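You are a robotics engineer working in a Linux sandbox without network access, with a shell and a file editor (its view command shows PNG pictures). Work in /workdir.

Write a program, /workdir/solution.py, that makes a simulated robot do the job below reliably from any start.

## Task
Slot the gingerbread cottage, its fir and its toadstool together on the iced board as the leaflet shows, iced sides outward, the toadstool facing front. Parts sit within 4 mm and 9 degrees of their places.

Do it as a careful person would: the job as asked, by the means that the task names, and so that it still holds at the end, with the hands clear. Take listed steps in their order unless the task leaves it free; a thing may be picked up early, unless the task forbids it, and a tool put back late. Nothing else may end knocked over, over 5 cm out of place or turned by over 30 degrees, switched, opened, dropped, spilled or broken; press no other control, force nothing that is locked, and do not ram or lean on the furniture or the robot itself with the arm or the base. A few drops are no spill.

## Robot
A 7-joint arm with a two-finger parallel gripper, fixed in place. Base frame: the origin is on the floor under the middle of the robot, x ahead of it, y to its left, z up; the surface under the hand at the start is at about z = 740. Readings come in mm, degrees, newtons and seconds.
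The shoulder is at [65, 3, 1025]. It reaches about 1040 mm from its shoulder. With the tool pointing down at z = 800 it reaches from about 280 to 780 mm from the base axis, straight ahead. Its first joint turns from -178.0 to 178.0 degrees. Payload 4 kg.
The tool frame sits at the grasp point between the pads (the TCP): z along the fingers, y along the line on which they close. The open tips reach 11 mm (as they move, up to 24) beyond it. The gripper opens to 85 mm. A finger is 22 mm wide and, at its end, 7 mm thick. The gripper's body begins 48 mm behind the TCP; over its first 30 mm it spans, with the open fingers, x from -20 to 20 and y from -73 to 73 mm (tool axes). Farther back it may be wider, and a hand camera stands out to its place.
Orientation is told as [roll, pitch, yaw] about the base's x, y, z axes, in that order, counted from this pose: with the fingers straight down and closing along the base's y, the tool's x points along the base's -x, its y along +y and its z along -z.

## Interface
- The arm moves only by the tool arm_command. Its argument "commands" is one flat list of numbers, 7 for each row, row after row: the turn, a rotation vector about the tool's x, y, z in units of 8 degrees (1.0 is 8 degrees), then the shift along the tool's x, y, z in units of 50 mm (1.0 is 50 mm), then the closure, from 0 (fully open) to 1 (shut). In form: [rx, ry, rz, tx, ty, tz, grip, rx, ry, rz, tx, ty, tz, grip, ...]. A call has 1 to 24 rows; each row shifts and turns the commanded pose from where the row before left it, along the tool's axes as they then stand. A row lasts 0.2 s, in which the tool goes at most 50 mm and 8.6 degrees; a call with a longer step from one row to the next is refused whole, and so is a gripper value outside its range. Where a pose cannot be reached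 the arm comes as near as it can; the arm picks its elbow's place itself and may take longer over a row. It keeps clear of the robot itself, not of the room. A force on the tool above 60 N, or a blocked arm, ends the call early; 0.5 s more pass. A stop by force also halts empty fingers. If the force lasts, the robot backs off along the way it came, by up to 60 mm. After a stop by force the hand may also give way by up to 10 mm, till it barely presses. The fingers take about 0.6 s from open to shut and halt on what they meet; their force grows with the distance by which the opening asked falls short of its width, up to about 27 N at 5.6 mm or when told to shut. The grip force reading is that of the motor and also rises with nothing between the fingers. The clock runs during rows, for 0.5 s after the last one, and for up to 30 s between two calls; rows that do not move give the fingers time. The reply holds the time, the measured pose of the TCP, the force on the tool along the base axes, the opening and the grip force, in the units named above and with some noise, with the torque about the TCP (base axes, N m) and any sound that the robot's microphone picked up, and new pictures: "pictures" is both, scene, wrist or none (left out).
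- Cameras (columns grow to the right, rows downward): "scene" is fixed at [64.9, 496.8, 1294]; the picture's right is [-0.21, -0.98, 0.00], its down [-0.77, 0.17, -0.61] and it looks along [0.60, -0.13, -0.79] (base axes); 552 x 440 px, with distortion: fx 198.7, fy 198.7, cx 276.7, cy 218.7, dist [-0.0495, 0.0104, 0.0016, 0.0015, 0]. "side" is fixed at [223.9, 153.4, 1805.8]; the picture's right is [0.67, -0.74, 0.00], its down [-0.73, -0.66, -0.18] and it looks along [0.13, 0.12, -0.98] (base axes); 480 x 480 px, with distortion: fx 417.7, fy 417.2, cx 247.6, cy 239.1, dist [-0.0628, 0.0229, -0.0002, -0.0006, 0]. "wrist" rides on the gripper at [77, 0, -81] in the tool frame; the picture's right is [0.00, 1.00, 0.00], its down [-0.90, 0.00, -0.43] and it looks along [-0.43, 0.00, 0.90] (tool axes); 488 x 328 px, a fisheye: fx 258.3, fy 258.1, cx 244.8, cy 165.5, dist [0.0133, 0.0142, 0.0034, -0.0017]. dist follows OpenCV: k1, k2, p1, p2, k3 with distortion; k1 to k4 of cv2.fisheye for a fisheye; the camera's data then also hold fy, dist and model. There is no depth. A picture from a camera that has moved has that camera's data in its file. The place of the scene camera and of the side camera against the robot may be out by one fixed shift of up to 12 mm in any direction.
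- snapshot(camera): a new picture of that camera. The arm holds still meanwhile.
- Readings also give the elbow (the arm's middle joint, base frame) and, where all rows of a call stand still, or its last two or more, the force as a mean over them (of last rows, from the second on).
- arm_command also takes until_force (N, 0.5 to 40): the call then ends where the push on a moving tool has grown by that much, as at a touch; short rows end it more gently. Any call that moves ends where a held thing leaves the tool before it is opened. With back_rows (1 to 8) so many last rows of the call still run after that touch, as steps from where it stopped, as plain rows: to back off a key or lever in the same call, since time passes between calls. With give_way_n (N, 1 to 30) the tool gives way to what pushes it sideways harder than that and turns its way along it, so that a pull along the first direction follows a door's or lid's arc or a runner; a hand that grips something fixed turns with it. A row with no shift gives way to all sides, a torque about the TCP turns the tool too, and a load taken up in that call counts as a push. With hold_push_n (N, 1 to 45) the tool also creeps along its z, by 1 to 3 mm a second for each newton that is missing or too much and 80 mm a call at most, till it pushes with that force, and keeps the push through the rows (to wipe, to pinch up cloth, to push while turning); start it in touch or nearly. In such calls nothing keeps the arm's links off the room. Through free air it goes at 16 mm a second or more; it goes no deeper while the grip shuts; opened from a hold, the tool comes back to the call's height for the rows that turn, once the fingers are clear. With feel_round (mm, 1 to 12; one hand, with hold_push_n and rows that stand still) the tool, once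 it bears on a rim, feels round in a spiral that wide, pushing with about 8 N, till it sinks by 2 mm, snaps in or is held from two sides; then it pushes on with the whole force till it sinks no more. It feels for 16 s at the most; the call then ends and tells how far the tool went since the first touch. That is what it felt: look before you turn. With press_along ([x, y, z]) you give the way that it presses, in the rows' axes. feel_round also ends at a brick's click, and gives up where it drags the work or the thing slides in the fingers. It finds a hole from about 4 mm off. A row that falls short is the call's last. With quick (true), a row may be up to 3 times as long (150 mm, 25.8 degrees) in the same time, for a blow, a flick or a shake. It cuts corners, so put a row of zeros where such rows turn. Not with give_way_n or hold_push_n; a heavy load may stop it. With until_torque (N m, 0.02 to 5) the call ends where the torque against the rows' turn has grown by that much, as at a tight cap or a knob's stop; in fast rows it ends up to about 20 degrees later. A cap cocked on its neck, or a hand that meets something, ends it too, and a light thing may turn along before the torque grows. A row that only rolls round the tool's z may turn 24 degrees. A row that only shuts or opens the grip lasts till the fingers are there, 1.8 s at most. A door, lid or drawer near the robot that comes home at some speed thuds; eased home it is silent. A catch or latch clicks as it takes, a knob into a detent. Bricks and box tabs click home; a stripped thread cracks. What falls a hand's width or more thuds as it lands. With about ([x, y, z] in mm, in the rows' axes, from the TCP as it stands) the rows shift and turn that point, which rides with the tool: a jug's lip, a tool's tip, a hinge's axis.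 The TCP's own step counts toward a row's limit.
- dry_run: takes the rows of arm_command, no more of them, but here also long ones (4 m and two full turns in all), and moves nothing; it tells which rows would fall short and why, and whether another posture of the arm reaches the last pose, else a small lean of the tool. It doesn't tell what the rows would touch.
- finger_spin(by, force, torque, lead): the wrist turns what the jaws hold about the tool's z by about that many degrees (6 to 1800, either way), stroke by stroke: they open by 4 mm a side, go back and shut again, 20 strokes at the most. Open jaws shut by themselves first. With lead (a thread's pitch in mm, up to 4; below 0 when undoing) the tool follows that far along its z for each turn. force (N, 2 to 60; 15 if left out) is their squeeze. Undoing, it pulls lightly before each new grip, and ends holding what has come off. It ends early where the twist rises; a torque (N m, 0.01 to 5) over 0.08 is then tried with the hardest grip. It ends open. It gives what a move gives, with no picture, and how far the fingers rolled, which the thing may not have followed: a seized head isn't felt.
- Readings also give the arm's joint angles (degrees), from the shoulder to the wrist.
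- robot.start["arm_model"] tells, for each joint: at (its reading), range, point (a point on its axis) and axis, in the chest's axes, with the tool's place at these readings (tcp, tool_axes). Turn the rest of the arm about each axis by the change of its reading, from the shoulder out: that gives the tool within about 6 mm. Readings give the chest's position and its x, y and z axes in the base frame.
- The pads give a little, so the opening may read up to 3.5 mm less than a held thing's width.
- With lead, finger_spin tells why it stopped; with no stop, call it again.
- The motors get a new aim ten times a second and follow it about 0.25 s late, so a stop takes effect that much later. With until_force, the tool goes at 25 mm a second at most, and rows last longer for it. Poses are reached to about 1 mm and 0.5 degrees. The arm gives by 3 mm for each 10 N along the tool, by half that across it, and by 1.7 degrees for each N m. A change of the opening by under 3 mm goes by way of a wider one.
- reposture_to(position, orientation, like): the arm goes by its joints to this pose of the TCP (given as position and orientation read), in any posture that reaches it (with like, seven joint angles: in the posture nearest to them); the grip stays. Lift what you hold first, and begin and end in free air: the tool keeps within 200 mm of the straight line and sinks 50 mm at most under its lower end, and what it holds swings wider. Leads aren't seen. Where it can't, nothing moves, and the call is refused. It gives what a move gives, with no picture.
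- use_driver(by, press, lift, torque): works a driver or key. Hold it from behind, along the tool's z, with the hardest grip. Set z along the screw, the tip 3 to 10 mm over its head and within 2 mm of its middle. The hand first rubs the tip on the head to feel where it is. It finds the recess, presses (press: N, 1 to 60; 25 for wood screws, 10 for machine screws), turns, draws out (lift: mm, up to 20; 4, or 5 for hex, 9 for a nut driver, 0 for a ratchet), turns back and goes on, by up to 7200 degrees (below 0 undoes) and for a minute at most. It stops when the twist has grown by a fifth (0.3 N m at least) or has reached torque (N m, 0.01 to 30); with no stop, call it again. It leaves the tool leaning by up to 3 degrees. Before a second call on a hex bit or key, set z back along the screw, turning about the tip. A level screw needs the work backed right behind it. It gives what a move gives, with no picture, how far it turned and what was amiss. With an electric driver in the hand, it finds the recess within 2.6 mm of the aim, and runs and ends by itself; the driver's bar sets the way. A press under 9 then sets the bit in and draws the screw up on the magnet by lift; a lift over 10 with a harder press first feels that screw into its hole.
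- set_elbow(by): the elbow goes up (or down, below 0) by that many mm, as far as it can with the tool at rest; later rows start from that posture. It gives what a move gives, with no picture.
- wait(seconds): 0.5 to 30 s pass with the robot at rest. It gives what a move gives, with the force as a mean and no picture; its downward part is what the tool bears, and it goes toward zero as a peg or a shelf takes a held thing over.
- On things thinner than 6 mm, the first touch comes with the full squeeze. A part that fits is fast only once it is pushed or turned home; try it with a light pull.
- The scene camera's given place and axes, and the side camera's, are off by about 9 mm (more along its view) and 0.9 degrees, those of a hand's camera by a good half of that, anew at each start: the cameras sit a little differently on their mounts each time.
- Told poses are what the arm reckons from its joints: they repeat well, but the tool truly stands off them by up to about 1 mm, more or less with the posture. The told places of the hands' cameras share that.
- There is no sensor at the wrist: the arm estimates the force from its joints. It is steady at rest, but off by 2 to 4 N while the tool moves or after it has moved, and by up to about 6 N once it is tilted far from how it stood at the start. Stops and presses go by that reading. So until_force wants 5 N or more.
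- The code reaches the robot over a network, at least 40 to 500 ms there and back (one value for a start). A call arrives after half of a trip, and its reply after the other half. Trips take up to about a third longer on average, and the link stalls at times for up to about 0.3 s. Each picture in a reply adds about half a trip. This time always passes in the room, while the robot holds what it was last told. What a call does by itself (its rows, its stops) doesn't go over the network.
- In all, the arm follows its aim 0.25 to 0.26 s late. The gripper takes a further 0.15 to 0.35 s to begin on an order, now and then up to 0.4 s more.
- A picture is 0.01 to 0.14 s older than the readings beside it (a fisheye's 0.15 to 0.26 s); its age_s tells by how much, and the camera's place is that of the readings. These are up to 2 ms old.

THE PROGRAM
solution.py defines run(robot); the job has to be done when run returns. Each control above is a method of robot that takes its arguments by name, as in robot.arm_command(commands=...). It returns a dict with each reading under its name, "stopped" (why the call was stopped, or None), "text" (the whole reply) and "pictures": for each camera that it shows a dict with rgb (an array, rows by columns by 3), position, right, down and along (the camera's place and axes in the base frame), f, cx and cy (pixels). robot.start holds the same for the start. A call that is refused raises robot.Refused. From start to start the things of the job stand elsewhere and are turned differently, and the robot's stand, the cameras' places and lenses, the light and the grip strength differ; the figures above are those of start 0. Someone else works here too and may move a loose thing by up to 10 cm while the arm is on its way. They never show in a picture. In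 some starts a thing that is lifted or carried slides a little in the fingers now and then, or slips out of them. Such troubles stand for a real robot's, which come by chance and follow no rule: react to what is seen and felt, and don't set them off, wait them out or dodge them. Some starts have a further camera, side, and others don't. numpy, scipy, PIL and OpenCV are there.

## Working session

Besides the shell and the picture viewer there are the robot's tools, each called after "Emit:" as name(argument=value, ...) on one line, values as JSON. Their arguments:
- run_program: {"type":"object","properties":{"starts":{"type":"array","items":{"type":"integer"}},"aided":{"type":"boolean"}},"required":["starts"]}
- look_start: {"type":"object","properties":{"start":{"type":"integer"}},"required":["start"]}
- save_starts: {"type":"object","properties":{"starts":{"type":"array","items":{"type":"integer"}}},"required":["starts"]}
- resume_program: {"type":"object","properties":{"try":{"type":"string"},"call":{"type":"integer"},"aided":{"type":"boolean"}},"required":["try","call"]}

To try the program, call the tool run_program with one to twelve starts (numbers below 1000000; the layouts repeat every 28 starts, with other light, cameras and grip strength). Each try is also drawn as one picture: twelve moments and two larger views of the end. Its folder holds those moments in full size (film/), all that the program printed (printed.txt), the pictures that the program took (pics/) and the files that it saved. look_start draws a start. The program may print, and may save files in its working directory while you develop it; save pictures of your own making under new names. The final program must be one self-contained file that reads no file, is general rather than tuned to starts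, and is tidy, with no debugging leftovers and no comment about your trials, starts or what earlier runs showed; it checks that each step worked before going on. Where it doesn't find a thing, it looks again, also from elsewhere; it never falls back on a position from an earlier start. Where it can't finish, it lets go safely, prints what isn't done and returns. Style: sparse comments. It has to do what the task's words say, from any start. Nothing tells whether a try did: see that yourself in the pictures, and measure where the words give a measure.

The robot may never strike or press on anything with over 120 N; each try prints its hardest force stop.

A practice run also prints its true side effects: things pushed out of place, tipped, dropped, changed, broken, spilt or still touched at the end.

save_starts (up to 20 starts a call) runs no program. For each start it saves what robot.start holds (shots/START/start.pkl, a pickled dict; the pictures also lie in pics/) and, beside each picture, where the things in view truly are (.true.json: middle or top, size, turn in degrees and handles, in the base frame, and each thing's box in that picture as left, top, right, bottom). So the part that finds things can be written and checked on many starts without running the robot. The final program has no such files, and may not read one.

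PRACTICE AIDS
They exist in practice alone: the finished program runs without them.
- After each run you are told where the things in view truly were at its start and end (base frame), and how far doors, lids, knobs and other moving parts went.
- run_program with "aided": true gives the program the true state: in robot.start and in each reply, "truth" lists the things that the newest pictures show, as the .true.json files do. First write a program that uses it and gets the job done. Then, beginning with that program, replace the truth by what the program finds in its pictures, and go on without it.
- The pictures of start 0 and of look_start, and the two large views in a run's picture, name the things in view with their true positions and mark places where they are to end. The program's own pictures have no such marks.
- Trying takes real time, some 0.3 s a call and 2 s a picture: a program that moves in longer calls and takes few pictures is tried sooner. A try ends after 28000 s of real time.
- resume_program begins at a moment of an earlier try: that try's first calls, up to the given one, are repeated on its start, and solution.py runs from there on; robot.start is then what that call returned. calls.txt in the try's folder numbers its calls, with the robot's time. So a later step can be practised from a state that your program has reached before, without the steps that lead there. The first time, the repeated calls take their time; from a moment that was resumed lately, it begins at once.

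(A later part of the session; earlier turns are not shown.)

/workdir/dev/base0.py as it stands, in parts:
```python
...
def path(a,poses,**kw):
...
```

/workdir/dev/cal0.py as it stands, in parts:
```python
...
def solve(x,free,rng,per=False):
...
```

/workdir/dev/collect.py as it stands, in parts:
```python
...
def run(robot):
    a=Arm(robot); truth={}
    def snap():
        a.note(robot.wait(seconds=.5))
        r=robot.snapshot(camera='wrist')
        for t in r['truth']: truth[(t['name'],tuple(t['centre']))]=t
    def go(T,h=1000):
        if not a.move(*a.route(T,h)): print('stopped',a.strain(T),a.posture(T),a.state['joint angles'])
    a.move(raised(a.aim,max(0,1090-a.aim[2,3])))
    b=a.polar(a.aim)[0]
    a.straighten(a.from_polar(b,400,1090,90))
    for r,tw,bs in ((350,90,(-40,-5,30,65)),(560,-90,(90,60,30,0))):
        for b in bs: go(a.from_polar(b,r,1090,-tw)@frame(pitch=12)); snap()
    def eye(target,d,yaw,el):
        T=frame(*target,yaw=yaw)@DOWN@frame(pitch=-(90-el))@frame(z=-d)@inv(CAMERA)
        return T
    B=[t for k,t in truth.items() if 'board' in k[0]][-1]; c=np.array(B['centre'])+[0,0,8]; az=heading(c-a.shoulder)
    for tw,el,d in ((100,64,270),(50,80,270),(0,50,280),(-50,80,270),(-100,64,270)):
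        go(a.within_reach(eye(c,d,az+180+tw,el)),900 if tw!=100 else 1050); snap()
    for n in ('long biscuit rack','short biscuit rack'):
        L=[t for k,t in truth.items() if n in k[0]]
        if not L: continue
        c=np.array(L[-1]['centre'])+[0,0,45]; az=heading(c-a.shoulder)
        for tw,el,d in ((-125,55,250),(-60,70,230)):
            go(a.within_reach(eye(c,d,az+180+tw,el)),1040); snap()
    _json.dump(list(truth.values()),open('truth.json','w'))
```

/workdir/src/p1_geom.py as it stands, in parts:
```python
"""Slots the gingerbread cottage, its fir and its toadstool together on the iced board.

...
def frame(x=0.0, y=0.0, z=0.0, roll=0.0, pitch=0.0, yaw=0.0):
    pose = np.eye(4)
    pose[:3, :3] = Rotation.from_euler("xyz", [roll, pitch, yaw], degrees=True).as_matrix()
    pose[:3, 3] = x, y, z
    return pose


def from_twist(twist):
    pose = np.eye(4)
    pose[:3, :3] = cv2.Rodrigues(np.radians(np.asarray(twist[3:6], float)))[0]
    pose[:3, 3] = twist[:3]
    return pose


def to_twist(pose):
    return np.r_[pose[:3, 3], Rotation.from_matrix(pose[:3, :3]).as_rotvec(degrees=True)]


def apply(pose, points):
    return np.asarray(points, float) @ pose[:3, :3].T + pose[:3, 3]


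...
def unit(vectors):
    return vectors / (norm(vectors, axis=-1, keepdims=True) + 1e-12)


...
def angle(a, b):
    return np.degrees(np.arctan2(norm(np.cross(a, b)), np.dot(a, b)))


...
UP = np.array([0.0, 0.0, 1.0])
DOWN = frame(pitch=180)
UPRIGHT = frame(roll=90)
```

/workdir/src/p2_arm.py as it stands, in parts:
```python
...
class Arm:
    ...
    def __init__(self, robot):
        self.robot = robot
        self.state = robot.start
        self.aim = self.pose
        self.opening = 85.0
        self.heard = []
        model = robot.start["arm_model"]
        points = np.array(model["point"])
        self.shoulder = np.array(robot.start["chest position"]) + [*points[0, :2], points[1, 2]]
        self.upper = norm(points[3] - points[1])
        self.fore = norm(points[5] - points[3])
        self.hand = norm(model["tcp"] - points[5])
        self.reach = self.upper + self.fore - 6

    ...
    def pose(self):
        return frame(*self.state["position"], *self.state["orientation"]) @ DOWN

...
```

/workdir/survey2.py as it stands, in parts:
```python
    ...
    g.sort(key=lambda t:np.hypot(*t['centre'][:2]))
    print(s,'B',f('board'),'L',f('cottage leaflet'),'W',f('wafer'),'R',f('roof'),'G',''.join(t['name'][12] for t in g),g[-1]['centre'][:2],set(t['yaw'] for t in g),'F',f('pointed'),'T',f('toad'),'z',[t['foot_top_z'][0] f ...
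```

View /tmp/m.png

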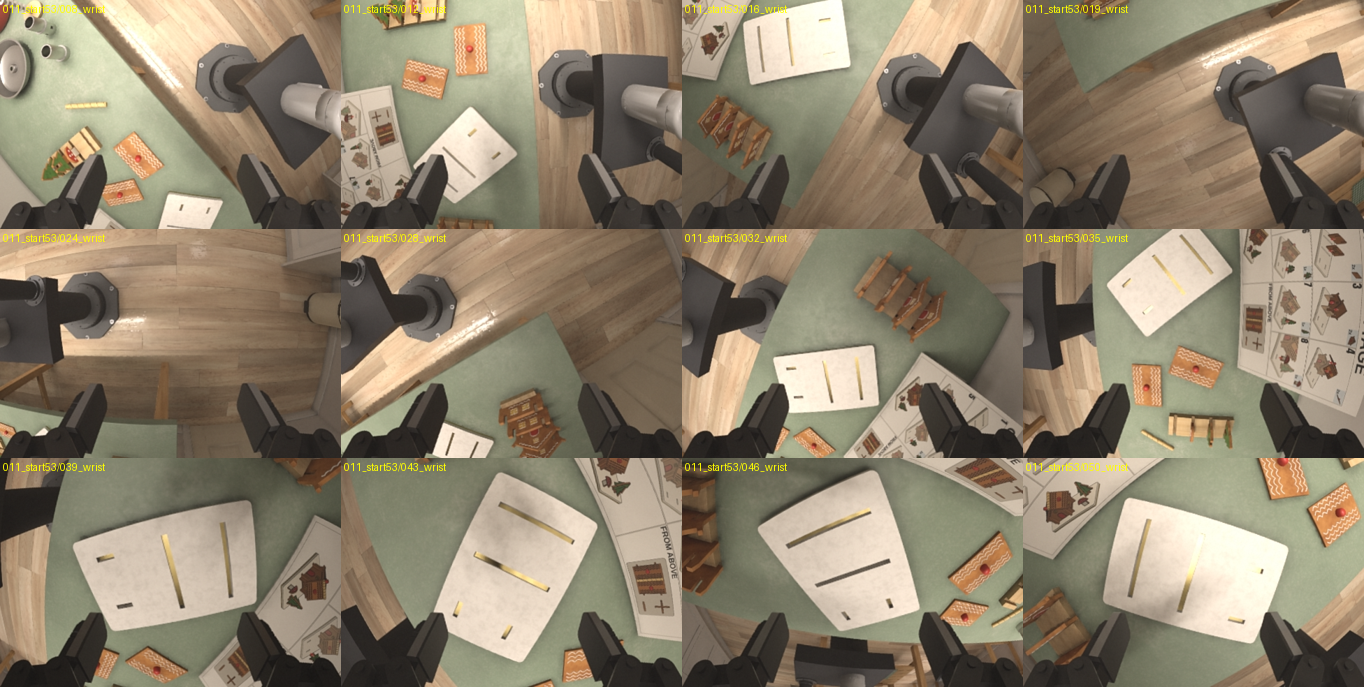

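```bash
cd /workdir; cat > src/p3_shapes.py <<'E'
# ---------------------------------------------------------------- shapes

def mirrored(half):
    half = np.array(half, float)
    return np.vstack([half, half[::-1][half[::-1, 0] > 0] * [-1, 1]])


def rectangle(length, width, x=0.0, y=0.0):
    return mirrored([(length / 2, -width / 2), (length / 2, width / 2)]) + [x, y]


class Plate:
    """An anticlockwise outline in x and y, drawn out along z. Its iced side is +z."""

    def __init__(self, name, outline, z=(-3.5, 3.5), holes=(), colour="baked"):
        self.name, self.outline, self.holes, self.colour = name, outline, holes, colour
        self.low, self.high = np.r_[outline.min(0), z[0]], np.r_[outline.max(0), z[1]]
        self.middle = (self.low + self.high) / 2
        solid = np.zeros((4 * np.ptp(outline, axis=0)[::-1]).astype(int) + 161, np.uint8)
        cv2.fillPoly(solid, [np.round(4 * (p - self.low[:2]) + 80).astype(np.int32) for p in (outline, *holes)], 1)
        self.field = (ndimage.distance_transform_edt(1 - solid) - ndimage.distance_transform_edt(solid)) / 4
        self.samples = self.sample_edges(max(2.0, norm(self.high - self.low) / 60))

    def sample_edges(self, spacing):
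        """Per point: place, direction, and normal and extent of both faces that meet there."""
        rows, depth = [], self.high[2] - self.low[2]
        for polygon in (self.outline, *(hole[::-1] for hole in self.holes)):
            corners = np.c_[polygon, np.zeros(len(polygon))]
            for before, a, b in zip(np.roll(corners, 1, 0), corners, np.roll(corners, -1, 0)):
                out, out_before = unit(np.cross(b - a, UP)), unit(np.cross(a - before, UP))
                count = max(1, round(norm(b - a) / spacing))
                for t, (z, side) in itertools.product((np.arange(count) + 0.5) / count,
                                                      ((self.high[2], 1), (self.low[2], -1))):
                    rows.append((a + t * (b - a) + z * UP, unit(b - a), out, side * UP, -side * depth * UP, -25 * out))
                if angle(out, out_before) > 18:
                    for t in np.linspace(0.25, 0.75, max(4, round(depth / spacing / 2))):
                        rows.append((a + (self.low[2] + t * depth) * UP, UP, out, out_before, b - a, before - a))
        return np.array(rows).transpose(1, 0, 2)

    def edges(self, eye):
        """Points, directions and outward signs of the edges that stand out as seen from the eye."""
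        points, along, first, second, first_extent, second_extent = self.samples
        sight = eye - points
        across = unit(np.cross(along, sight))
        faces = [(normal * sight).sum(1) > 0 for normal in (first, second)]
        extents = [(extent * across).sum(1) / norm(sight, axis=1) for extent in (first_extent, second_extent)]
        outline = faces[0] ^ faces[1]
        crease = faces[0] & faces[1] & (np.minimum(*np.abs(extents)) > 0.011)
        keep, outward = outline | crease, -np.sign(extents[0] + extents[1]) * outline
        if self.colour == "white":
            keep, outward = second[:, 2] > 0.5, -np.sign(extents[1])
        return points[keep], along[keep], outward[keep]

    def flat_distance(self, points):
        """Distance outside the outline, negative within it."""
        index = np.round(4 * (points[..., :2] - self.low[:2]) + 80).astype(int)
        inner = np.clip(index, 0, np.array(self.field.shape[::-1]) - 1)
        return self.field[inner[..., 1], inner[..., 0]] + norm(index - inner, axis=-1) / 4

    def distance(self, points):
        gaps = np.stack([self.flat_distance(points), abs(points[..., 2] - self.middle[2]) - self.high[2] + self.middle[2]])
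        return np.minimum(gaps.max(0), 0) + norm(np.maximum(gaps, 0), axis=0)

    def hides(self, points, eye):
        ray = unit(eye - points) + 1e-9
        ends = (np.stack([self.low + 0.3, self.high - 0.3])[:, None] - points) / ray
        enter, leave = np.maximum(ends.min(0).max(1), 0.5), ends.max(0).min(1)
        hit = enter < leave
        depths = np.linspace(enter[hit], leave[hit], 24)
        hit[hit] = (self.flat_distance(points[hit] + depths[..., None] * ray[hit]) < -0.55).any(0)
        return hit


class Roll(Plate):
    """A cylinder along x."""

    def edges(self, eye):
        half, radius = self.high[:2]
        axis = np.array([1.0, 0, 0])
        facing = unit(eye * [0, 1, 1])
        side = np.cross(axis, facing)
        rows = [(x * axis + s * radius * side, axis, s) for x in np.linspace(3 - half, half - 3, 30) for s in (-1, 1)]
        for s, a in itertools.product((-1, 1), np.linspace(-0.6, 0.6, 7)):
            rim = facing * (1 if s * eye[0] < half else -1)
            point = s * half * axis + radius * (np.cos(a) * rim + np.sin(a) * side)
            along = np.cos(a) * side - np.sin(a) * rim
            rows.append((point, along, np.sign(s * np.cross(along, eye - point)[0])))
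        return [np.array(column) for column in zip(*rows)]


def rack(name, width):
    slots = [(x + dx, y) for x in (75, 25) for dx, y in ((4.1, 20), (4.1, 10), (-4.1, 10), (-4.1, 20))]
    return Plate(name, mirrored([(93, 0), (93, 20), *slots]), (-width / 2, width / 2), colour="wood")


WALL = Plate("wall", mirrored([(60, 0), (60, 58), (55, 70), (45.5, 70), (44.1, 66), (44.1, 40), (35.9, 40),
                               (35.9, 66), (34.5, 70)]))
GABLE = Plate("gable", mirrored([(35.9, 0), (35.9, 31), (44.1, 31), (44.1, 0), (57.5, 0), (57.5, 30), (61, 38),
                                 (72.3, 51), (66.5, 56), (60, 48.5), (0, 99)]))
SHORT_FIR = Plate("short fir", mirrored([(13, 0), (13, 22), (34, 22), (19, 46), (27, 46), (10, 74), (5.3, 74),
                                         (4.1, 70), (4.1, 44)]), colour="fir")
POINTED_FIR = Plate("pointed fir", mirrored([(4.1, 35), (4.1, 0), (13, 0), (13, 12), (34, 12), (19, 36), (27, 36),
                                             (13, 58), (20, 58), (2, 90)]), colour="fir")
TOADSTOOL = Plate("toadstool", mirrored([(13, 0), (13, 34), *[(26 * np.cos(a), 34 + 24 * np.sin(a))
                                                              for a in np.radians(np.arange(0, 90, 12))]]))
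ROOF = Plate("roof panel", rectangle(78, 124))
WAFER = Roll("wafer roll", rectangle(120, 12), (-6, 6), colour="wafer")
BOARD = Plate("board", rectangle(260, 170), (-16, 0), colour="white",
              holes=[rectangle(8.2, 122, -85, 0), rectangle(8.2, 122, -5, 0),
                     rectangle(28, 8.2, 85, 35), rectangle(28, 8.2, 85, -50)])
LEAFLET = Plate("leaflet", rectangle(420, 297, 0, 148.5), (-2, 0), colour="paper")
LONG_RACK, SHORT_RACK = rack("long rack", 100), rack("short rack", 70)


class Thing:
    def __init__(self, shape, pose):
        self.shape, self.pose = shape, pose

    @property
    def middle(self):
        return apply(self.pose, self.shape.middle)

    def hides(self, points, eye):
        back = inv(self.pose)
        return self.shape.hides(apply(back, points), apply(back, eye))

    def distance(self, points):
        return self.shape.distance(apply(inv(self.pose), points))


E
cat > src/p4_view.py <<'E'
# ---------------------------------------------------------------- pictures

def fingertip(opening):
    """How far the tips reach beyond the grasp point."""
    return np.sqrt(57.15 ** 2 - (opening / 2 - 4.9) ** 2) - 32.7


def finger_blocks(opening):
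    """Corners of convex blocks round the fingers and their links, in the tool frame."""
    y, z = opening / 2, fingertip(opening)
    blocks = [[(11, y, z), (11, y + 7, z), (11, y, z - 38), (11, y + 9, z - 38)],
              [(8, y + 7, z - 1), (9, y + 13, z - 4), (9, y + 15, z - 38), (9, y + 7, z - 38)],
              [(14, y + 2, z - 38), (14, y + 15, z - 34), (15, y + 31, z - 45), (15, y + 33, z - 56), (14, y + 2, z - 56)],
              [(19, y + 1, z - 43), (19, y + 8, z - 38), (19, y + 15, z - 43), (19, 21, -75), (19, 5, -75)],
              [(12, y + 20, z - 50), (12, y + 33, z - 50), (12, 68, -70), (12, 68, -90), (12, 5, -90)],
              [(25, 0, -66), (25, 40, -66), (38, 40, -95), (38, 0, -95)]]
    return [np.array([(sx * bx, sy * by, bz) for bx, by, bz in block for sx in (-1, 1)])
            for block in blocks for sy in (-1, 1)]


def sample(image, pixels, border=0.0, how=cv2.INTER_LINEAR):
    flat = pixels.reshape(-1, 2).astype(np.float32)
    padded = np.zeros((len(flat) // 1024 + 1, 1024, 2), np.float32)
    padded.reshape(-1, 2)[:len(flat)] = flat
    values = cv2.remap(image, padded, None, how, borderValue=border)
    return values.reshape(-1, *image.shape[2:])[:len(flat)].reshape(*pixels.shape[:-1], *image.shape[2:])


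class View:
    """A picture of the wrist camera. The twist `mount` corrects the camera's told place."""

    def __init__(self, picture, tool, opening, mount):
        self.rgb, self.tool, self.opening, self.mount = picture["rgb"], tool, opening, mount
        self.told = frame(*picture["position"])
        self.told[:3, :3] = Rotation.from_matrix(np.c_[picture["right"], picture["down"], picture["along"]]).as_matrix()
        self.focal = np.array([picture["f"], picture["fy"]])
        self.centre = np.array([picture["cx"], picture["cy"]])
        self.lens = np.r_[picture["dist"][::-1], 1]
        self.mask_fingers()

    @property
    def pose(self):
        return self.told @ from_twist(self.mount)

    def mask_fingers(self):
        hidden = np.zeros(self.rgb.shape[:2], np.uint8)
        for block in finger_blocks(self.opening):
            pixels = self.project(apply(self.tool, np.linspace(block[:, None], block, 4).reshape(-1, 3)))
            cv2.fillConvexPoly(hidden, cv2.convexHull(np.round(pixels).astype(np.int32)), 1)
        margin = 7 if self.mount.any() else 31
        self.clear = 1 - cv2.dilate(hidden, np.ones((margin, margin), np.uint8))
        self.clear[:2] = self.clear[-2:] = self.clear[:, :2] = self.clear[:, -2:] = 0

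    def project(self, points):
        local = apply(inv(self.pose), points)
        radius = norm(local[..., :2], axis=-1) + 1e-9
        theta = np.arctan2(radius, local[..., 2])
        scale = theta * np.polyval(self.lens, np.minimum(theta, 1.4) ** 2) / radius
        return local[..., :2] * scale[..., None] * self.focal + self.centre

    def shows(self, pixels):
        return sample(self.clear, pixels, how=cv2.INTER_NEAREST) > 0


# ---------------------------------------------------------------- fitting edges

class Edges:
    """A thing's visible edges in one view, with the picture's contrast across them."""
    STEP = 0.5

    def __init__(self, thing, view, others, reach):
        self.view, eye = view, view.pose[:3, 3]
        local, along, outward = thing.shape.edges(apply(inv(thing.pose), eye))
        points = apply(thing.pose, local)
        pixels = view.project(points)
        tangent = view.project(apply(thing.pose, local + 0.5 * along)) - pixels
        keep = view.shows(pixels) & (norm(tangent, axis=1) * norm(points - eye, axis=1) > 0.17 * view.focal[0])
        for other in [thing] + [o for o in others if o is not thing]:
            keep[keep] = ~other.hides(points[keep], eye)
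        self.local, self.pixels, self.outward, tangent = local[keep], pixels[keep], outward[keep], unit(tangent[keep])
        self.normal = tangent[:, ::-1] * [-1, 1]
        count = int(reach / self.STEP) + 3
        self.offsets = self.STEP * np.arange(-count, count + 1)
        line = self.pixels[:, None] + self.offsets[:, None] * self.normal[:, None]
        image = view.rgb.astype(np.float32)
        colours = sum(sample(image, line + t * tangent[:, None], how=cv2.INTER_CUBIC) for t in (-1, 0, 1)) / 3
        slope = ndimage.gaussian_filter1d(colours, 1.0, axis=1, order=1, mode="nearest") / self.STEP
        if thing.shape.colour == "white":
            self.contrast = np.maximum(-slope[..., 2] * self.outward[:, None], 0)
        else:
            self.contrast = np.sqrt(slope.mean(2) ** 2 + 3 * slope.var(2))
        self.contrast *= view.shows(line)

    def shift(self, pose):
        """How far the edges lie across themselves, in pixels, with the thing at this pose."""
        return ((self.view.project(apply(pose, self.local)) - self.pixels) * self.normal).sum(1)

    def peaks(self, expected, spread):
        """Offset and weight of the likeliest edge of the picture near each expected offset."""
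        left, mid, right = self.contrast[:, :-2], self.contrast[:, 1:-1], self.contrast[:, 2:]
        near = np.exp(-0.5 * ((self.offsets[1:-1] - expected[:, None]) / spread) ** 2)
        merit = (mid >= left) * (mid > right) * (left * right > 0) * mid * near
        pick = np.arange(len(merit)), merit.argmax(1)
        left, mid, right = left[pick], mid[pick], right[pick]
        offset = np.clip((right - left) / (4 * mid - 2 * left - 2 * right + 1e-6), -0.5, 0.5)
        return self.offsets[1:-1][pick[1]] + self.STEP * offset, (merit[pick] > 0.5) * mid ** 2 / (mid ** 2 + 36)


def moved(pose, twist, pivot):
    return pose @ pivot @ from_twist(twist) @ inv(pivot)


def snap_to_edges(thing, views, others, spread, pivot):
    """Tries many poses within the spread and takes the one with most contrast along the edges."""
    size = norm(thing.shape.high - thing.shape.low) / 2
    nearest = min(norm(thing.middle - view.pose[:3, 3]) for view in views)
    reach = min(45, (norm(spread[:3]) + np.radians(norm(spread[3:])) * size) * views[0].focal[0] / nearest)
    edges = [Edges(thing, view, others, reach) for view in views]
    rates = np.vstack([np.stack([e.shift(moved(thing.pose, 0.1 * d, pivot)) * 10 for d in np.diag(spread)], 1)
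                       for e in edges]) / Edges.STEP
    if len(rates) < 8:
        return
    skip = len(rates) // 500 + 1
    rates, contrast = rates[::skip], np.vstack([e.contrast for e in edges])[::skip]
    contrast = contrast / (contrast + 12)
    contrast -= ndimage.gaussian_filter1d(contrast, 8, axis=1)
    rows, centre = np.arange(len(rates)), contrast.shape[1] // 2
    random = np.random.default_rng(0)
    trials = np.vstack([np.zeros(6), random.uniform(-1, 1, (3000, 6))])
    for blur, jitter in ((2.5, 0.12), (1.5, 0.05), (0.7, 0.02), (0.3, 0)):
        index = np.clip(np.round(trials @ rates.T).astype(int) + centre, 0, 2 * centre)
        merit = ndimage.gaussian_filter1d(contrast, blur, axis=1)[rows, index].mean(1)
        best = trials[np.argsort(0.004 * (trials ** 2) @ (spread > 0) - merit)[:20]]
        trials = np.vstack([best, np.repeat(best, 30, 0) + random.normal(0, jitter, (600, 6))])
    thing.pose = moved(thing.pose, best[0] * spread, pivot)


def fit(thing, views, others, spread, pivot=None, search=True):
    """Moves the thing onto its edges in the views, by a twist of about `spread` round the pivot.

    Returns the share of its visible edges that the pictures bear out.
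    """
    spread = np.array(spread, float)
    pivot = np.eye(4) if pivot is None else pivot
    start = thing.pose
    if search:
        snap_to_edges(thing, views, others, spread, pivot)
    edges = [e for e in (Edges(thing, view, others, 6) for view in views) if len(e.local)]
    if sum(len(e.local) for e in edges) < 12:
        return 0.0
    scale = np.r_[spread, 0.15]
    state = np.r_[to_twist(inv(start @ pivot) @ thing.pose @ pivot), 0] / np.maximum(scale, 1e-6) * (scale > 0)

    def shifts(x):
        pose = moved(start, (x * scale)[:6], pivot)
        return [e.shift(pose) + x[6] * scale[6] * e.outward for e in edges]

    for tolerance in (2.0, 1.5, 1.0, 0.7, 0.5, 0.5):
        expected = shifts(state)
        found, weight = np.hstack([e.peaks(s, tolerance + 0.5) for e, s in zip(edges, expected)])
        expected = np.concatenate(expected)
        rates = np.stack([np.concatenate(shifts(state + 0.01 * d)) - expected for d in np.eye(7)], 1) * 100
        miss = found - expected
        pull = rates.T * weight / (1 + (miss / tolerance) ** 2) ** 2
        state = state + np.linalg.solve(pull @ rates + np.eye(7), pull @ miss - state)
    thing.pose = moved(start, (state * scale)[:6], pivot)
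    return float(np.mean((abs(miss) < 0.9) * np.minimum(1, 2 * weight)))


def calibrate(board, views, others, mount):
    """Finds the camera's true mounting, and the board's pose, from the board's edges."""
    start = board.pose
    state = np.r_[mount, np.zeros(5)]
    scale = np.array([5, 5, 5, 0.6, 0.6, 0.6, 10, 10, 3, 5, 0.2])

    def put(x):
        mount[:] = x[:6]
        board.pose = start @ frame(*x[6:9], yaw=x[9])

    marks = []
    for view in views:
        single = Thing(BOARD, start)
        if fit(single, [view], others, [16, 16, 10, 0.7, 0.7, 4]) > 0.5:
            edges = Edges(single, view, others, 3)
            marks.append((edges, *edges.peaks(np.zeros(len(edges.local)), 1.0)))

    def misses(x):
        put(x)
        return np.concatenate([(e.shift(board.pose) + x[10] * e.outward - found) * weight
                               for e, found, weight in marks] + [0.3 * x / scale])

    put(least_squares(misses, state, loss="soft_l1", f_scale=0.3, x_scale=scale).x)
    return len(marks)


E
cat > dev/lib.py <<'E'
import glob,json,pickle,os,sys
for f in sorted(glob.glob('/workdir/src/p*.py')): exec(compile(open(f).read(),f,'exec'))
from PIL import Image
np.set_printoptions(suppress=True,precision=2,linewidth=200)
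def load(d,mount=None):
    mount=np.zeros(6) if mount is None else mount
    P=json.load(open(d+'/pics.json')); F=sorted(glob.glob(d+'/pics/*_wrist.png'),key=lambda f:int(os.path.basename(f).split('_')[0]))[1:]
    V=[]
    for p,f in zip(P,F):
        j=json.load(open(f[:-3]+'json')); j['rgb']=np.array(Image.open(f).convert('RGB'))
        v=View(j,frame(*p['position'],*p['orientation'])@DOWN,p['width'],mount); v.meta=p; V.append(v)
    return V,mount
NAMES={'iced cottage board':BOARD,'gingerbread wall':WALL,'gingerbread gable':GABLE,'gingerbread roof panel':ROOF,'wafer roll':WAFER,'toadstool biscuit':TOADSTOOL,'short fir biscuit':SHORT_FIR,'pointed fir biscuit':POINTED_FIR,'long biscuit rack':LONG_RACK,'short biscuit rack':SHORT_RACK,'cottage leaflet':LEAFLET}
def from_truth(T):
    out=[]
    for t in T:
        s=NAMES.get(t['name']); x,y,z=t['centre']; a=t['yaw']
        if s is None: continue
        if s is BOARD: p=frame(x,y,756,yaw=a)
        elif s is ROOF: p=frame(x,y,743.5,yaw=a)
        elif s is WAFER: p=frame(x,y,z,yaw=a)
        elif s is LEAFLET: p=frame(x,y,740,yaw=a)@frame(y=-96,roll=62)
        elif s in (LONG_RACK,SHORT_RACK): p=frame(x,y,740,yaw=a+90)@UPRIGHT
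        else: p=frame(x,y,750,yaw=a)@UPRIGHT
        out.append(Thing(s,p))
    return out
def draw(v,things,s=2,mask=True,crop=None,label=''):
    im=cv2.resize(v.rgb,None,fx=s,fy=s,interpolation=cv2.INTER_CUBIC)
    if mask:
        c,_=cv2.findContours(cv2.resize(v.clear,None,fx=s,fy=s,interpolation=cv2.INTER_NEAREST),cv2.RETR_LIST,cv2.CHAIN_APPROX_NONE); cv2.drawContours(im,c,-1,(255,0,255),1)
    for t in things:
        for p in Edges(t,v,things,2).pixels: cv2.circle(im,tuple(np.round((p+.5)*s-.5).astype(int).tolist()),1 if s>=2 else 0,(0,255,255) if t.shape is not BOARD else (0,0,255),-1)
    if crop: im=im[int(crop[1]*s):int(crop[3]*s),int(crop[0]*s):int(crop[2]*s)]
    im=np.ascontiguousarray(im[::-1,::-1]); cv2.putText(im,str(label),(3,12),0,.45,(255,255,0))
    return im
def save(ims,c=3,f='/tmp/m.png'):
    h=max(i.shape[0] for i in ims);w=max(i.shape[1] for i in ims);c=min(c,len(ims))
    M=np.zeros((h*((len(ims)+c-1)//c),w*c,3),np.uint8)
    for k,i in enumerate(ims): M[k//c*h:k//c*h+i.shape[0],k%c*w:k%c*w+i.shape[1]]=i
    Image.fromarray(M).save(f)
E
cat > dev/t1.py <<'E'
from lib import *
import time
ims=[]
for d in sorted(glob.glob('../runs/011*')):
    V,m=load(d); T=from_truth(json.load(open(d+'/truth.json')))
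    b=[t for t in T if t.shape is BOARD][0]; p0=b.pose; b.pose=b.pose@frame(4,-3,0,yaw=2)
    t=time.time(); n=calibrate(b,V[8:13],[],m); m1=m.copy(); e1=to_twist(inv(p0)@b.pose)[[0,1,2,5]]
    n2=calibrate(b,V[:13],[],m)
    print(d[-7:],n,m1,e1,n2,m-m1,to_twist(inv(p0)@b.pose)[[0,1,2,5]]-e1,round(time.time()-t,1))
    np.save(d+'/mount.npy',m)
    for v in V: v.mask_fingers()
    ims.append(draw(V[-1],T,1.5))
save(ims[:4],2)
E
cd dev; export OMP_NUM_THREADS=1; python3 t1.py
```

```text
start29 5 [ 1.56  5.18 -0.85  0.12 -0.23  0.74] [-0.43  0.67  0.27 -0.4 ] 11 [-1.23  0.38 -0.05  0.07  0.26 -0.46] [ 0.02 -0.05  0.09  0.52] 0.4
start35 5 [-2.29  5.22  3.24 -0.71  0.16 -0.26] [0.1  1.29 0.66 0.18] 11 [ 0.5  -0.46  0.03 -0.1  -0.12  0.59] [-0.22  0.07 -0.01 -0.65] 0.4
start36 5 [ 4.65  0.49  7.23 -0.13  0.25  0.35] [-0.42 -1.35 -0.03 -0.34] 12 [-0.4   0.19 -0.07  0.04  0.09 -0.31] [-0.03  0.02 -0.    0.32] 0.4
start40 5 [ 2.56 -0.99  0.26  0.01  0.31  0.96] [ 0.45 -1.45  0.52 -0.53] 11 [-1.35 -0.12  0.13 -0.03  0.29 -0.61] [ 0.03 -0.05  0.13  0.67] 0.4
start43 5 [ 0.58  2.75 18.11 -0.34  0.34 -0.13] [-0.62  1.26 -0.32  0.18] 12 [-0.68  0.02 -0.17  0.    0.16 -0.16] [-0.01 -0.01 -0.02  0.19] 0.4
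start47 5 [ 5.04  5.07 -2.08 -0.21 -0.02  0.15] [ 0.62  1.36  0.12 -0.48] 12 [-0.7   0.02  0.01 -0.    0.15 -0.17] [ 0.1  -0.02 -0.01  0.21] 0.4
start49 5 [-3.6  -0.01  2.18 -0.29  0.26  0.12] [-0.39 -1.6  -0.04  0.31] 11 [-0.31  0.19 -0.11  0.03  0.07 -0.09] [-0.02 -0.03  0.02  0.11] 0.4
start53 5 [-0.23 -0.53  9.72  0.47  0.27  0.46] [ 0.59 -0.93 -0.02 -0.1 ] 11 [-1.26 -0.02 -0.06 -0.    0.27 -0.41] [ 0.01 -0.03 -0.03  0.47] 0.4
```

View /tmp/m.png

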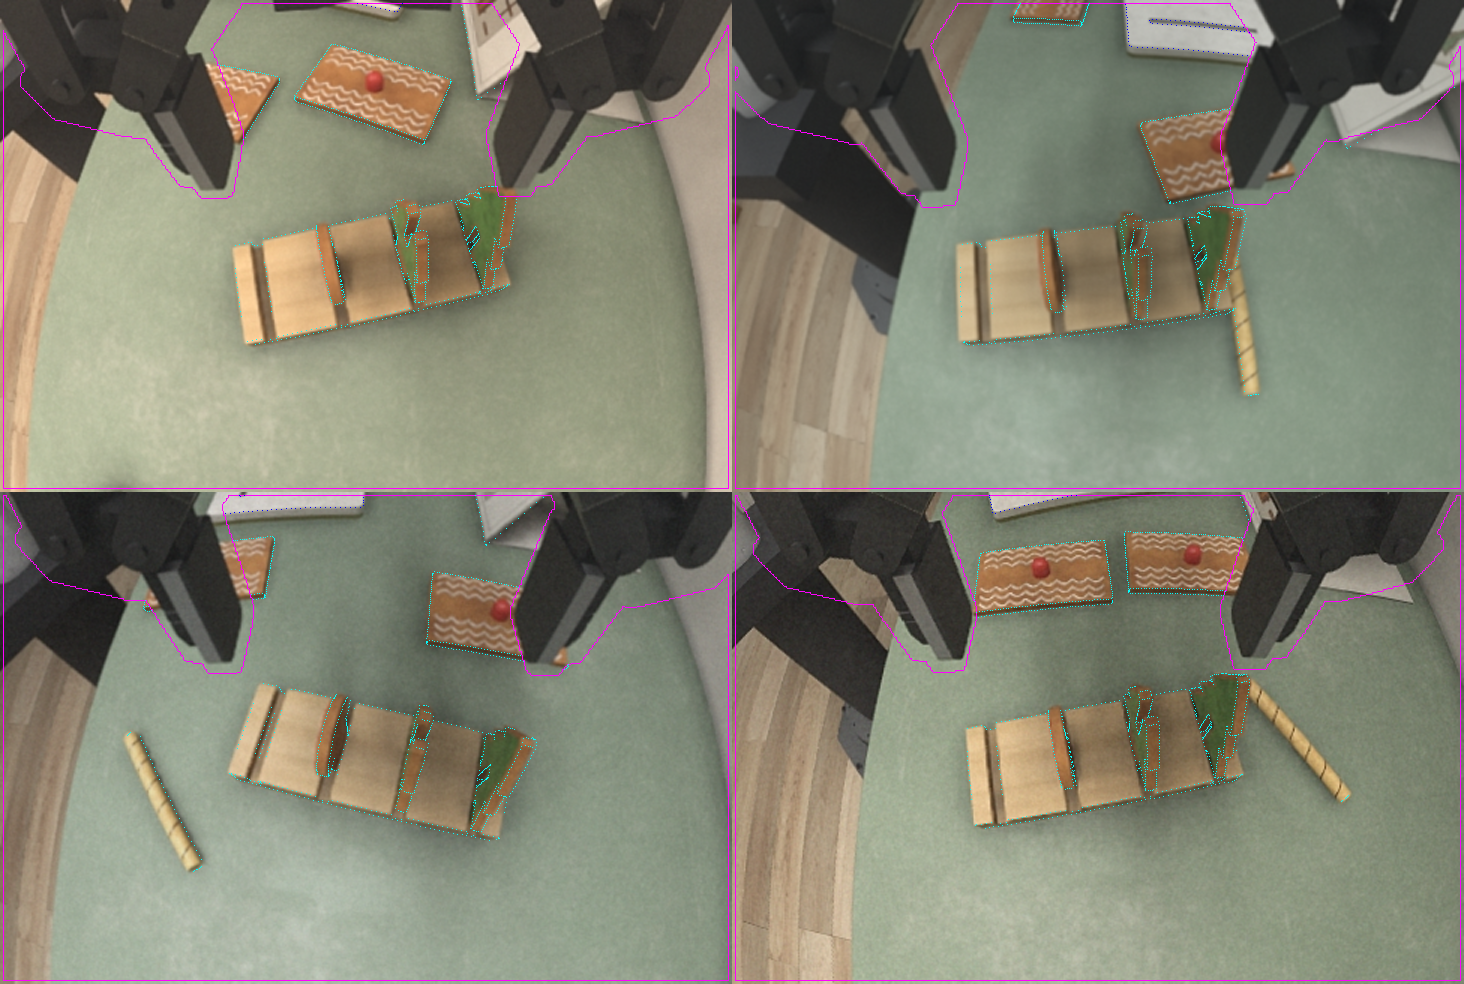

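```bash
cd /workdir/dev; export OMP_NUM_THREADS=1; cat > t2.py <<'E'
from lib import *
sets=[]
for d in sorted(glob.glob('../runs/011*')):
    V,m=load(d,np.load(d+'/mount.npy')); sets.append((V[13:],from_truth(json.load(open(d+'/truth.json')))))
L=pickle.load(open('../runs/005_start6/log.pkl','rb')); m=np.load('cal6.npy')
V=[View(l[2],frame(*l[1]['position'],*l[1]['orientation'])@DOWN,85,m) for l in L[16:35]]
tt={}
for c in ('side','scene','wrist'):
    for t in json.load(open(f'../shots/6/pics/000_{c}.true.json'))['things']: tt[str(t['centre'])]=t
T=from_truth(list(tt.values())+[dict(name='long biscuit rack',centre=[449,485,750],yaw=-89)]); sets+= [(V,T)]
for S in (WALL,GABLE,SHORT_FIR,POINTED_FIR,TOADSTOOL,SHORT_RACK):
    O=S.outline.copy(); n=len(O); sh=S
    half=np.where(O[:,0]>=0)[0]; part=np.array([np.argmin(norm(O[half]-[abs(x),y],axis=1)) for x,y in O]); sg=np.c_[np.sign(O[:,0]),np.ones(n)]
    H0=O[half].copy(); H=H0.copy()
    for it in range(4):
        A=[];B=[];Q=[]
        for V,T in sets:
            for t in T:
                if t.shape.name!=S.name: continue
                t.shape=sh
                vs=[v for v in V if norm(v.pose[:3,3]-t.middle)<300]
                if not vs: continue
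                Q.append(fit(t,vs,T,[2,0.1,2,0,1.5,0],search=it==0))
                for v in vs:
                    e=Edges(t,v,T,5)
                    if len(e.local)<10: continue
                    f,w=e.peaks(np.zeros(len(e.local)),2.0 if it<2 else 1.0)
                    O=sh.outline; D=np.roll(O,-1,0)-O; u=np.clip(((e.local[:,None,:2]-O)*D).sum(2)/(D*D).sum(1),0,1); k=norm(O+u[...,None]*D-e.local[:,None,:2],axis=2).argmin(1); u=u[np.arange(len(k)),k]
                    J=np.c_[e.shift(t.pose@frame(x=.1)),e.shift(t.pose@frame(y=.1))]*10
                    a=np.zeros((len(k),len(half),2)); r=np.arange(len(k))
                    a[r,part[k]]+=J*sg[k]*(1-u)[:,None]; a[r,part[(k+1)%n]]+=J*sg[(k+1)%n]*u[:,None]
                    w=w*(3 if len(V)>10 else 1)
                    A.append(a.reshape(len(k),-1)*w[:,None]);B.append(f*w)
        A=np.vstack(A);B=np.concatenate(B)
        x=least_squares(lambda x:np.r_[A@x-B,.7*(x+(H-H0).ravel())],np.zeros(A.shape[1]),jac=lambda x:np.vstack([A,.7*np.eye(A.shape[1])]),loss='soft_l1',f_scale=.4).x
        H=H+x.reshape(-1,2); sh=Plate(S.name,H[part]*sg,(S.low[2],S.high[2]),colour=S.colour)
    print(S.name,np.round(H,1).tolist(),'Q',np.round(np.percentile(Q,[0,50,100]),2))
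V,T=sets[-1]
save([draw(V[i],T,3,False,(134,70,374,300)) for i in (0,7,8,14)],2)
E
python3 t2.py; cat > t3.py <<'E'
from lib import *
pts={'wall':[[0,62,3.5],[0,40,-3.5],[52,30,3.5],[52,30,-3.5],[0,70,0]],'roof panel':[[0,30,3.5],[0,-30,3.5]],'board':[[-45,0,0],[40,0,0],[110,0,0]],'wafer roll':[[x,0,3] for x in range(-40,41,10)],'pointed fir':[[0,50,3.5],[0,50,-3.5]],'short rack':[[-50,20,0],[-86,20,0],[0,20,28]],'long rack':[[-50,20,30],[-50,20,-30],[-86,20,0]],'leaflet':[[180,30,0],[-180,30,0]],'knob':[[0,0,14]],'table':[[0,110,-16],[0,-110,-16],[150,0,-16],[-150,0,-16]]}
for d in sorted(glob.glob('../runs/011*')):
    V,m=load(d,np.load(d+'/mount.npy')); T=from_truth(json.load(open(d+'/truth.json'))); o=[]
    for n,p in pts.items():
        C=[]
        for t in T:
            if t.shape.name!={'knob':'roof panel','table':'board'}.get(n,n): continue
            P=apply(t.pose,p)
            for v in V:
                px=v.project(P); k=v.shows(px)
                for u in T: k&=~u.hides(P,v.pose[:3,3])|(n=='wafer roll' and u is t)
                C+=list(sample(v.rgb,px)[k])
        if not C: continue
        C=np.log(np.array(C)+4.); o.append('%s %.2f %.2f %d'%(n[:5],*np.median(C[:,:2]-C[:,1:],0),np.exp(np.median(C[:,1]))))
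    print(' | '.join(o).replace('0.','.'))
E
python3 t3.py
```

```text
wall [[59.6, 1.0], [59.7, 57.5], [55.8, 69.9], [45.3, 69.9], [44.5, 66.6], [44.4, 39.5], [35.5, 39.1], [35.5, 68.3], [34.5, 69.7]] Q [0.82 0.87 0.94]
gable [[35.5, 0.7], [35.6, 32.1], [44.3, 32.1], [44.7, -0.4], [57.6, 0.8], [57.3, 30.1], [62.7, 39.6], [71.8, 50.5], [67.1, 53.8], [60.8, 47.9], [0.0, 98.9]] Q [0.74 0.83 0.93]
short fir [[12.2, 0.0], [13.0, 23.0], [33.6, 22.6], [15.7, 47.9], [27.3, 45.8], [11.4, 73.4], [5.2, 73.9], [4.4, 69.1], [4.9, 42.9]] Q [0.76 0.79 0.83]
pointed fir [[4.4, 35.9], [4.6, 1.9], [12.9, 1.5], [13.3, -0.7], [33.5, 12.6], [15.6, 37.6], [27.6, 36.6], [10.4, 59.9], [20.4, 58.4], [2.1, 89.7]] Q [0.79 0.84 0.86]
toadstool [[12.3, 0.0], [12.5, 35.2], [25.7, 34.7], [24.6, 38.5], [24.0, 43.1], [20.9, 47.8], [16.5, 52.5], [13.7, 54.3], [8.4, 56.6], [2.3, 57.9]] Q [0.82 0.86 0.91]
short rack [[92.8, 0.6], [92.8, 19.9], [79.7, 19.9], [78.8, 10.3], [70.5, 9.9], [70.2, 19.9], [29.9, 19.9], [28.5, 7.8], [20.5, 10.6], [20.1, 19.9]] Q [0.86 0.91 0.95]
wall .40 .37 79 | roof  .39 .47 127 | board .07 .08 210 | wafer .22 .42 159 | point -.25 .60 118 | short .20 .32 171 | long  .25 .31 90 | leafl .08 .10 190 | knob .80 .12 95 | table -.02 .18 133
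wall .32 .33 79 | roof  .32 .41 126 | board .00 .03 210 | wafer .13 .37 177 | point -.26 .51 98 | short .12 .25 183 | long  .15 .25 95 | leafl .01 .05 191 | knob .78 .09 74 | table -.09 .12 131
wall .34 .33 63 | roof  .34 .41 126 | board .02 .02 208 | wafer .11 .29 202 | point -.23 .52 99 | short .13 .24 185 | long  .17 .24 94 | leafl .02 .04 169 | knob .69 .06 98 | table -.08 .12 136
wall .34 .38 77 | roof  .36 .44 118 | board .03 .06 197 | wafer .17 .39 177 | point -.23 .56 98 | short .16 .29 175 | long  .19 .27 81 | leafl .04 .08 169 | knob .74 .09 86 | table -.06 .16 122
wall .38 .35 62 | roof  .37 .47 124 | board .06 .09 201 | wafer .20 .41 167 | point -.13 .52 108 | short .19 .33 171 | long  .21 .30 89 | leafl .06 .11 161 | knob .75 .11 90 | table -.04 .18 123
wall .32 .33 74 | roof  .31 .41 140 | board .01 .03 223 | wafer .11 .32 213 | point -.23 .55 115 | short .12 .25 186 | long  .16 .27 98 | leafl .01 .06 180 | knob .69 .07 101 | table -.09 .12 143
wall .44 .36 63 | roof  .41 .44 122 | board .09 .06 199 | wafer .24 .41 142 | point -.18 .58 104 | short .21 .28 176 | long  .25 .30 86 | leafl .09 .08 179 | knob .79 .10 89 | table -.01 .15 130
wall .40 .39 75 | roof  .39 .48 144 | board .08 .09 229 | wafer .14 .37 224 | point -.23 .61 115 | short .19 .32 202 | long  .21 .29 104 | leafl .08 .11 187 | knob .75 .12 109 | table -.02 .18 145
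```

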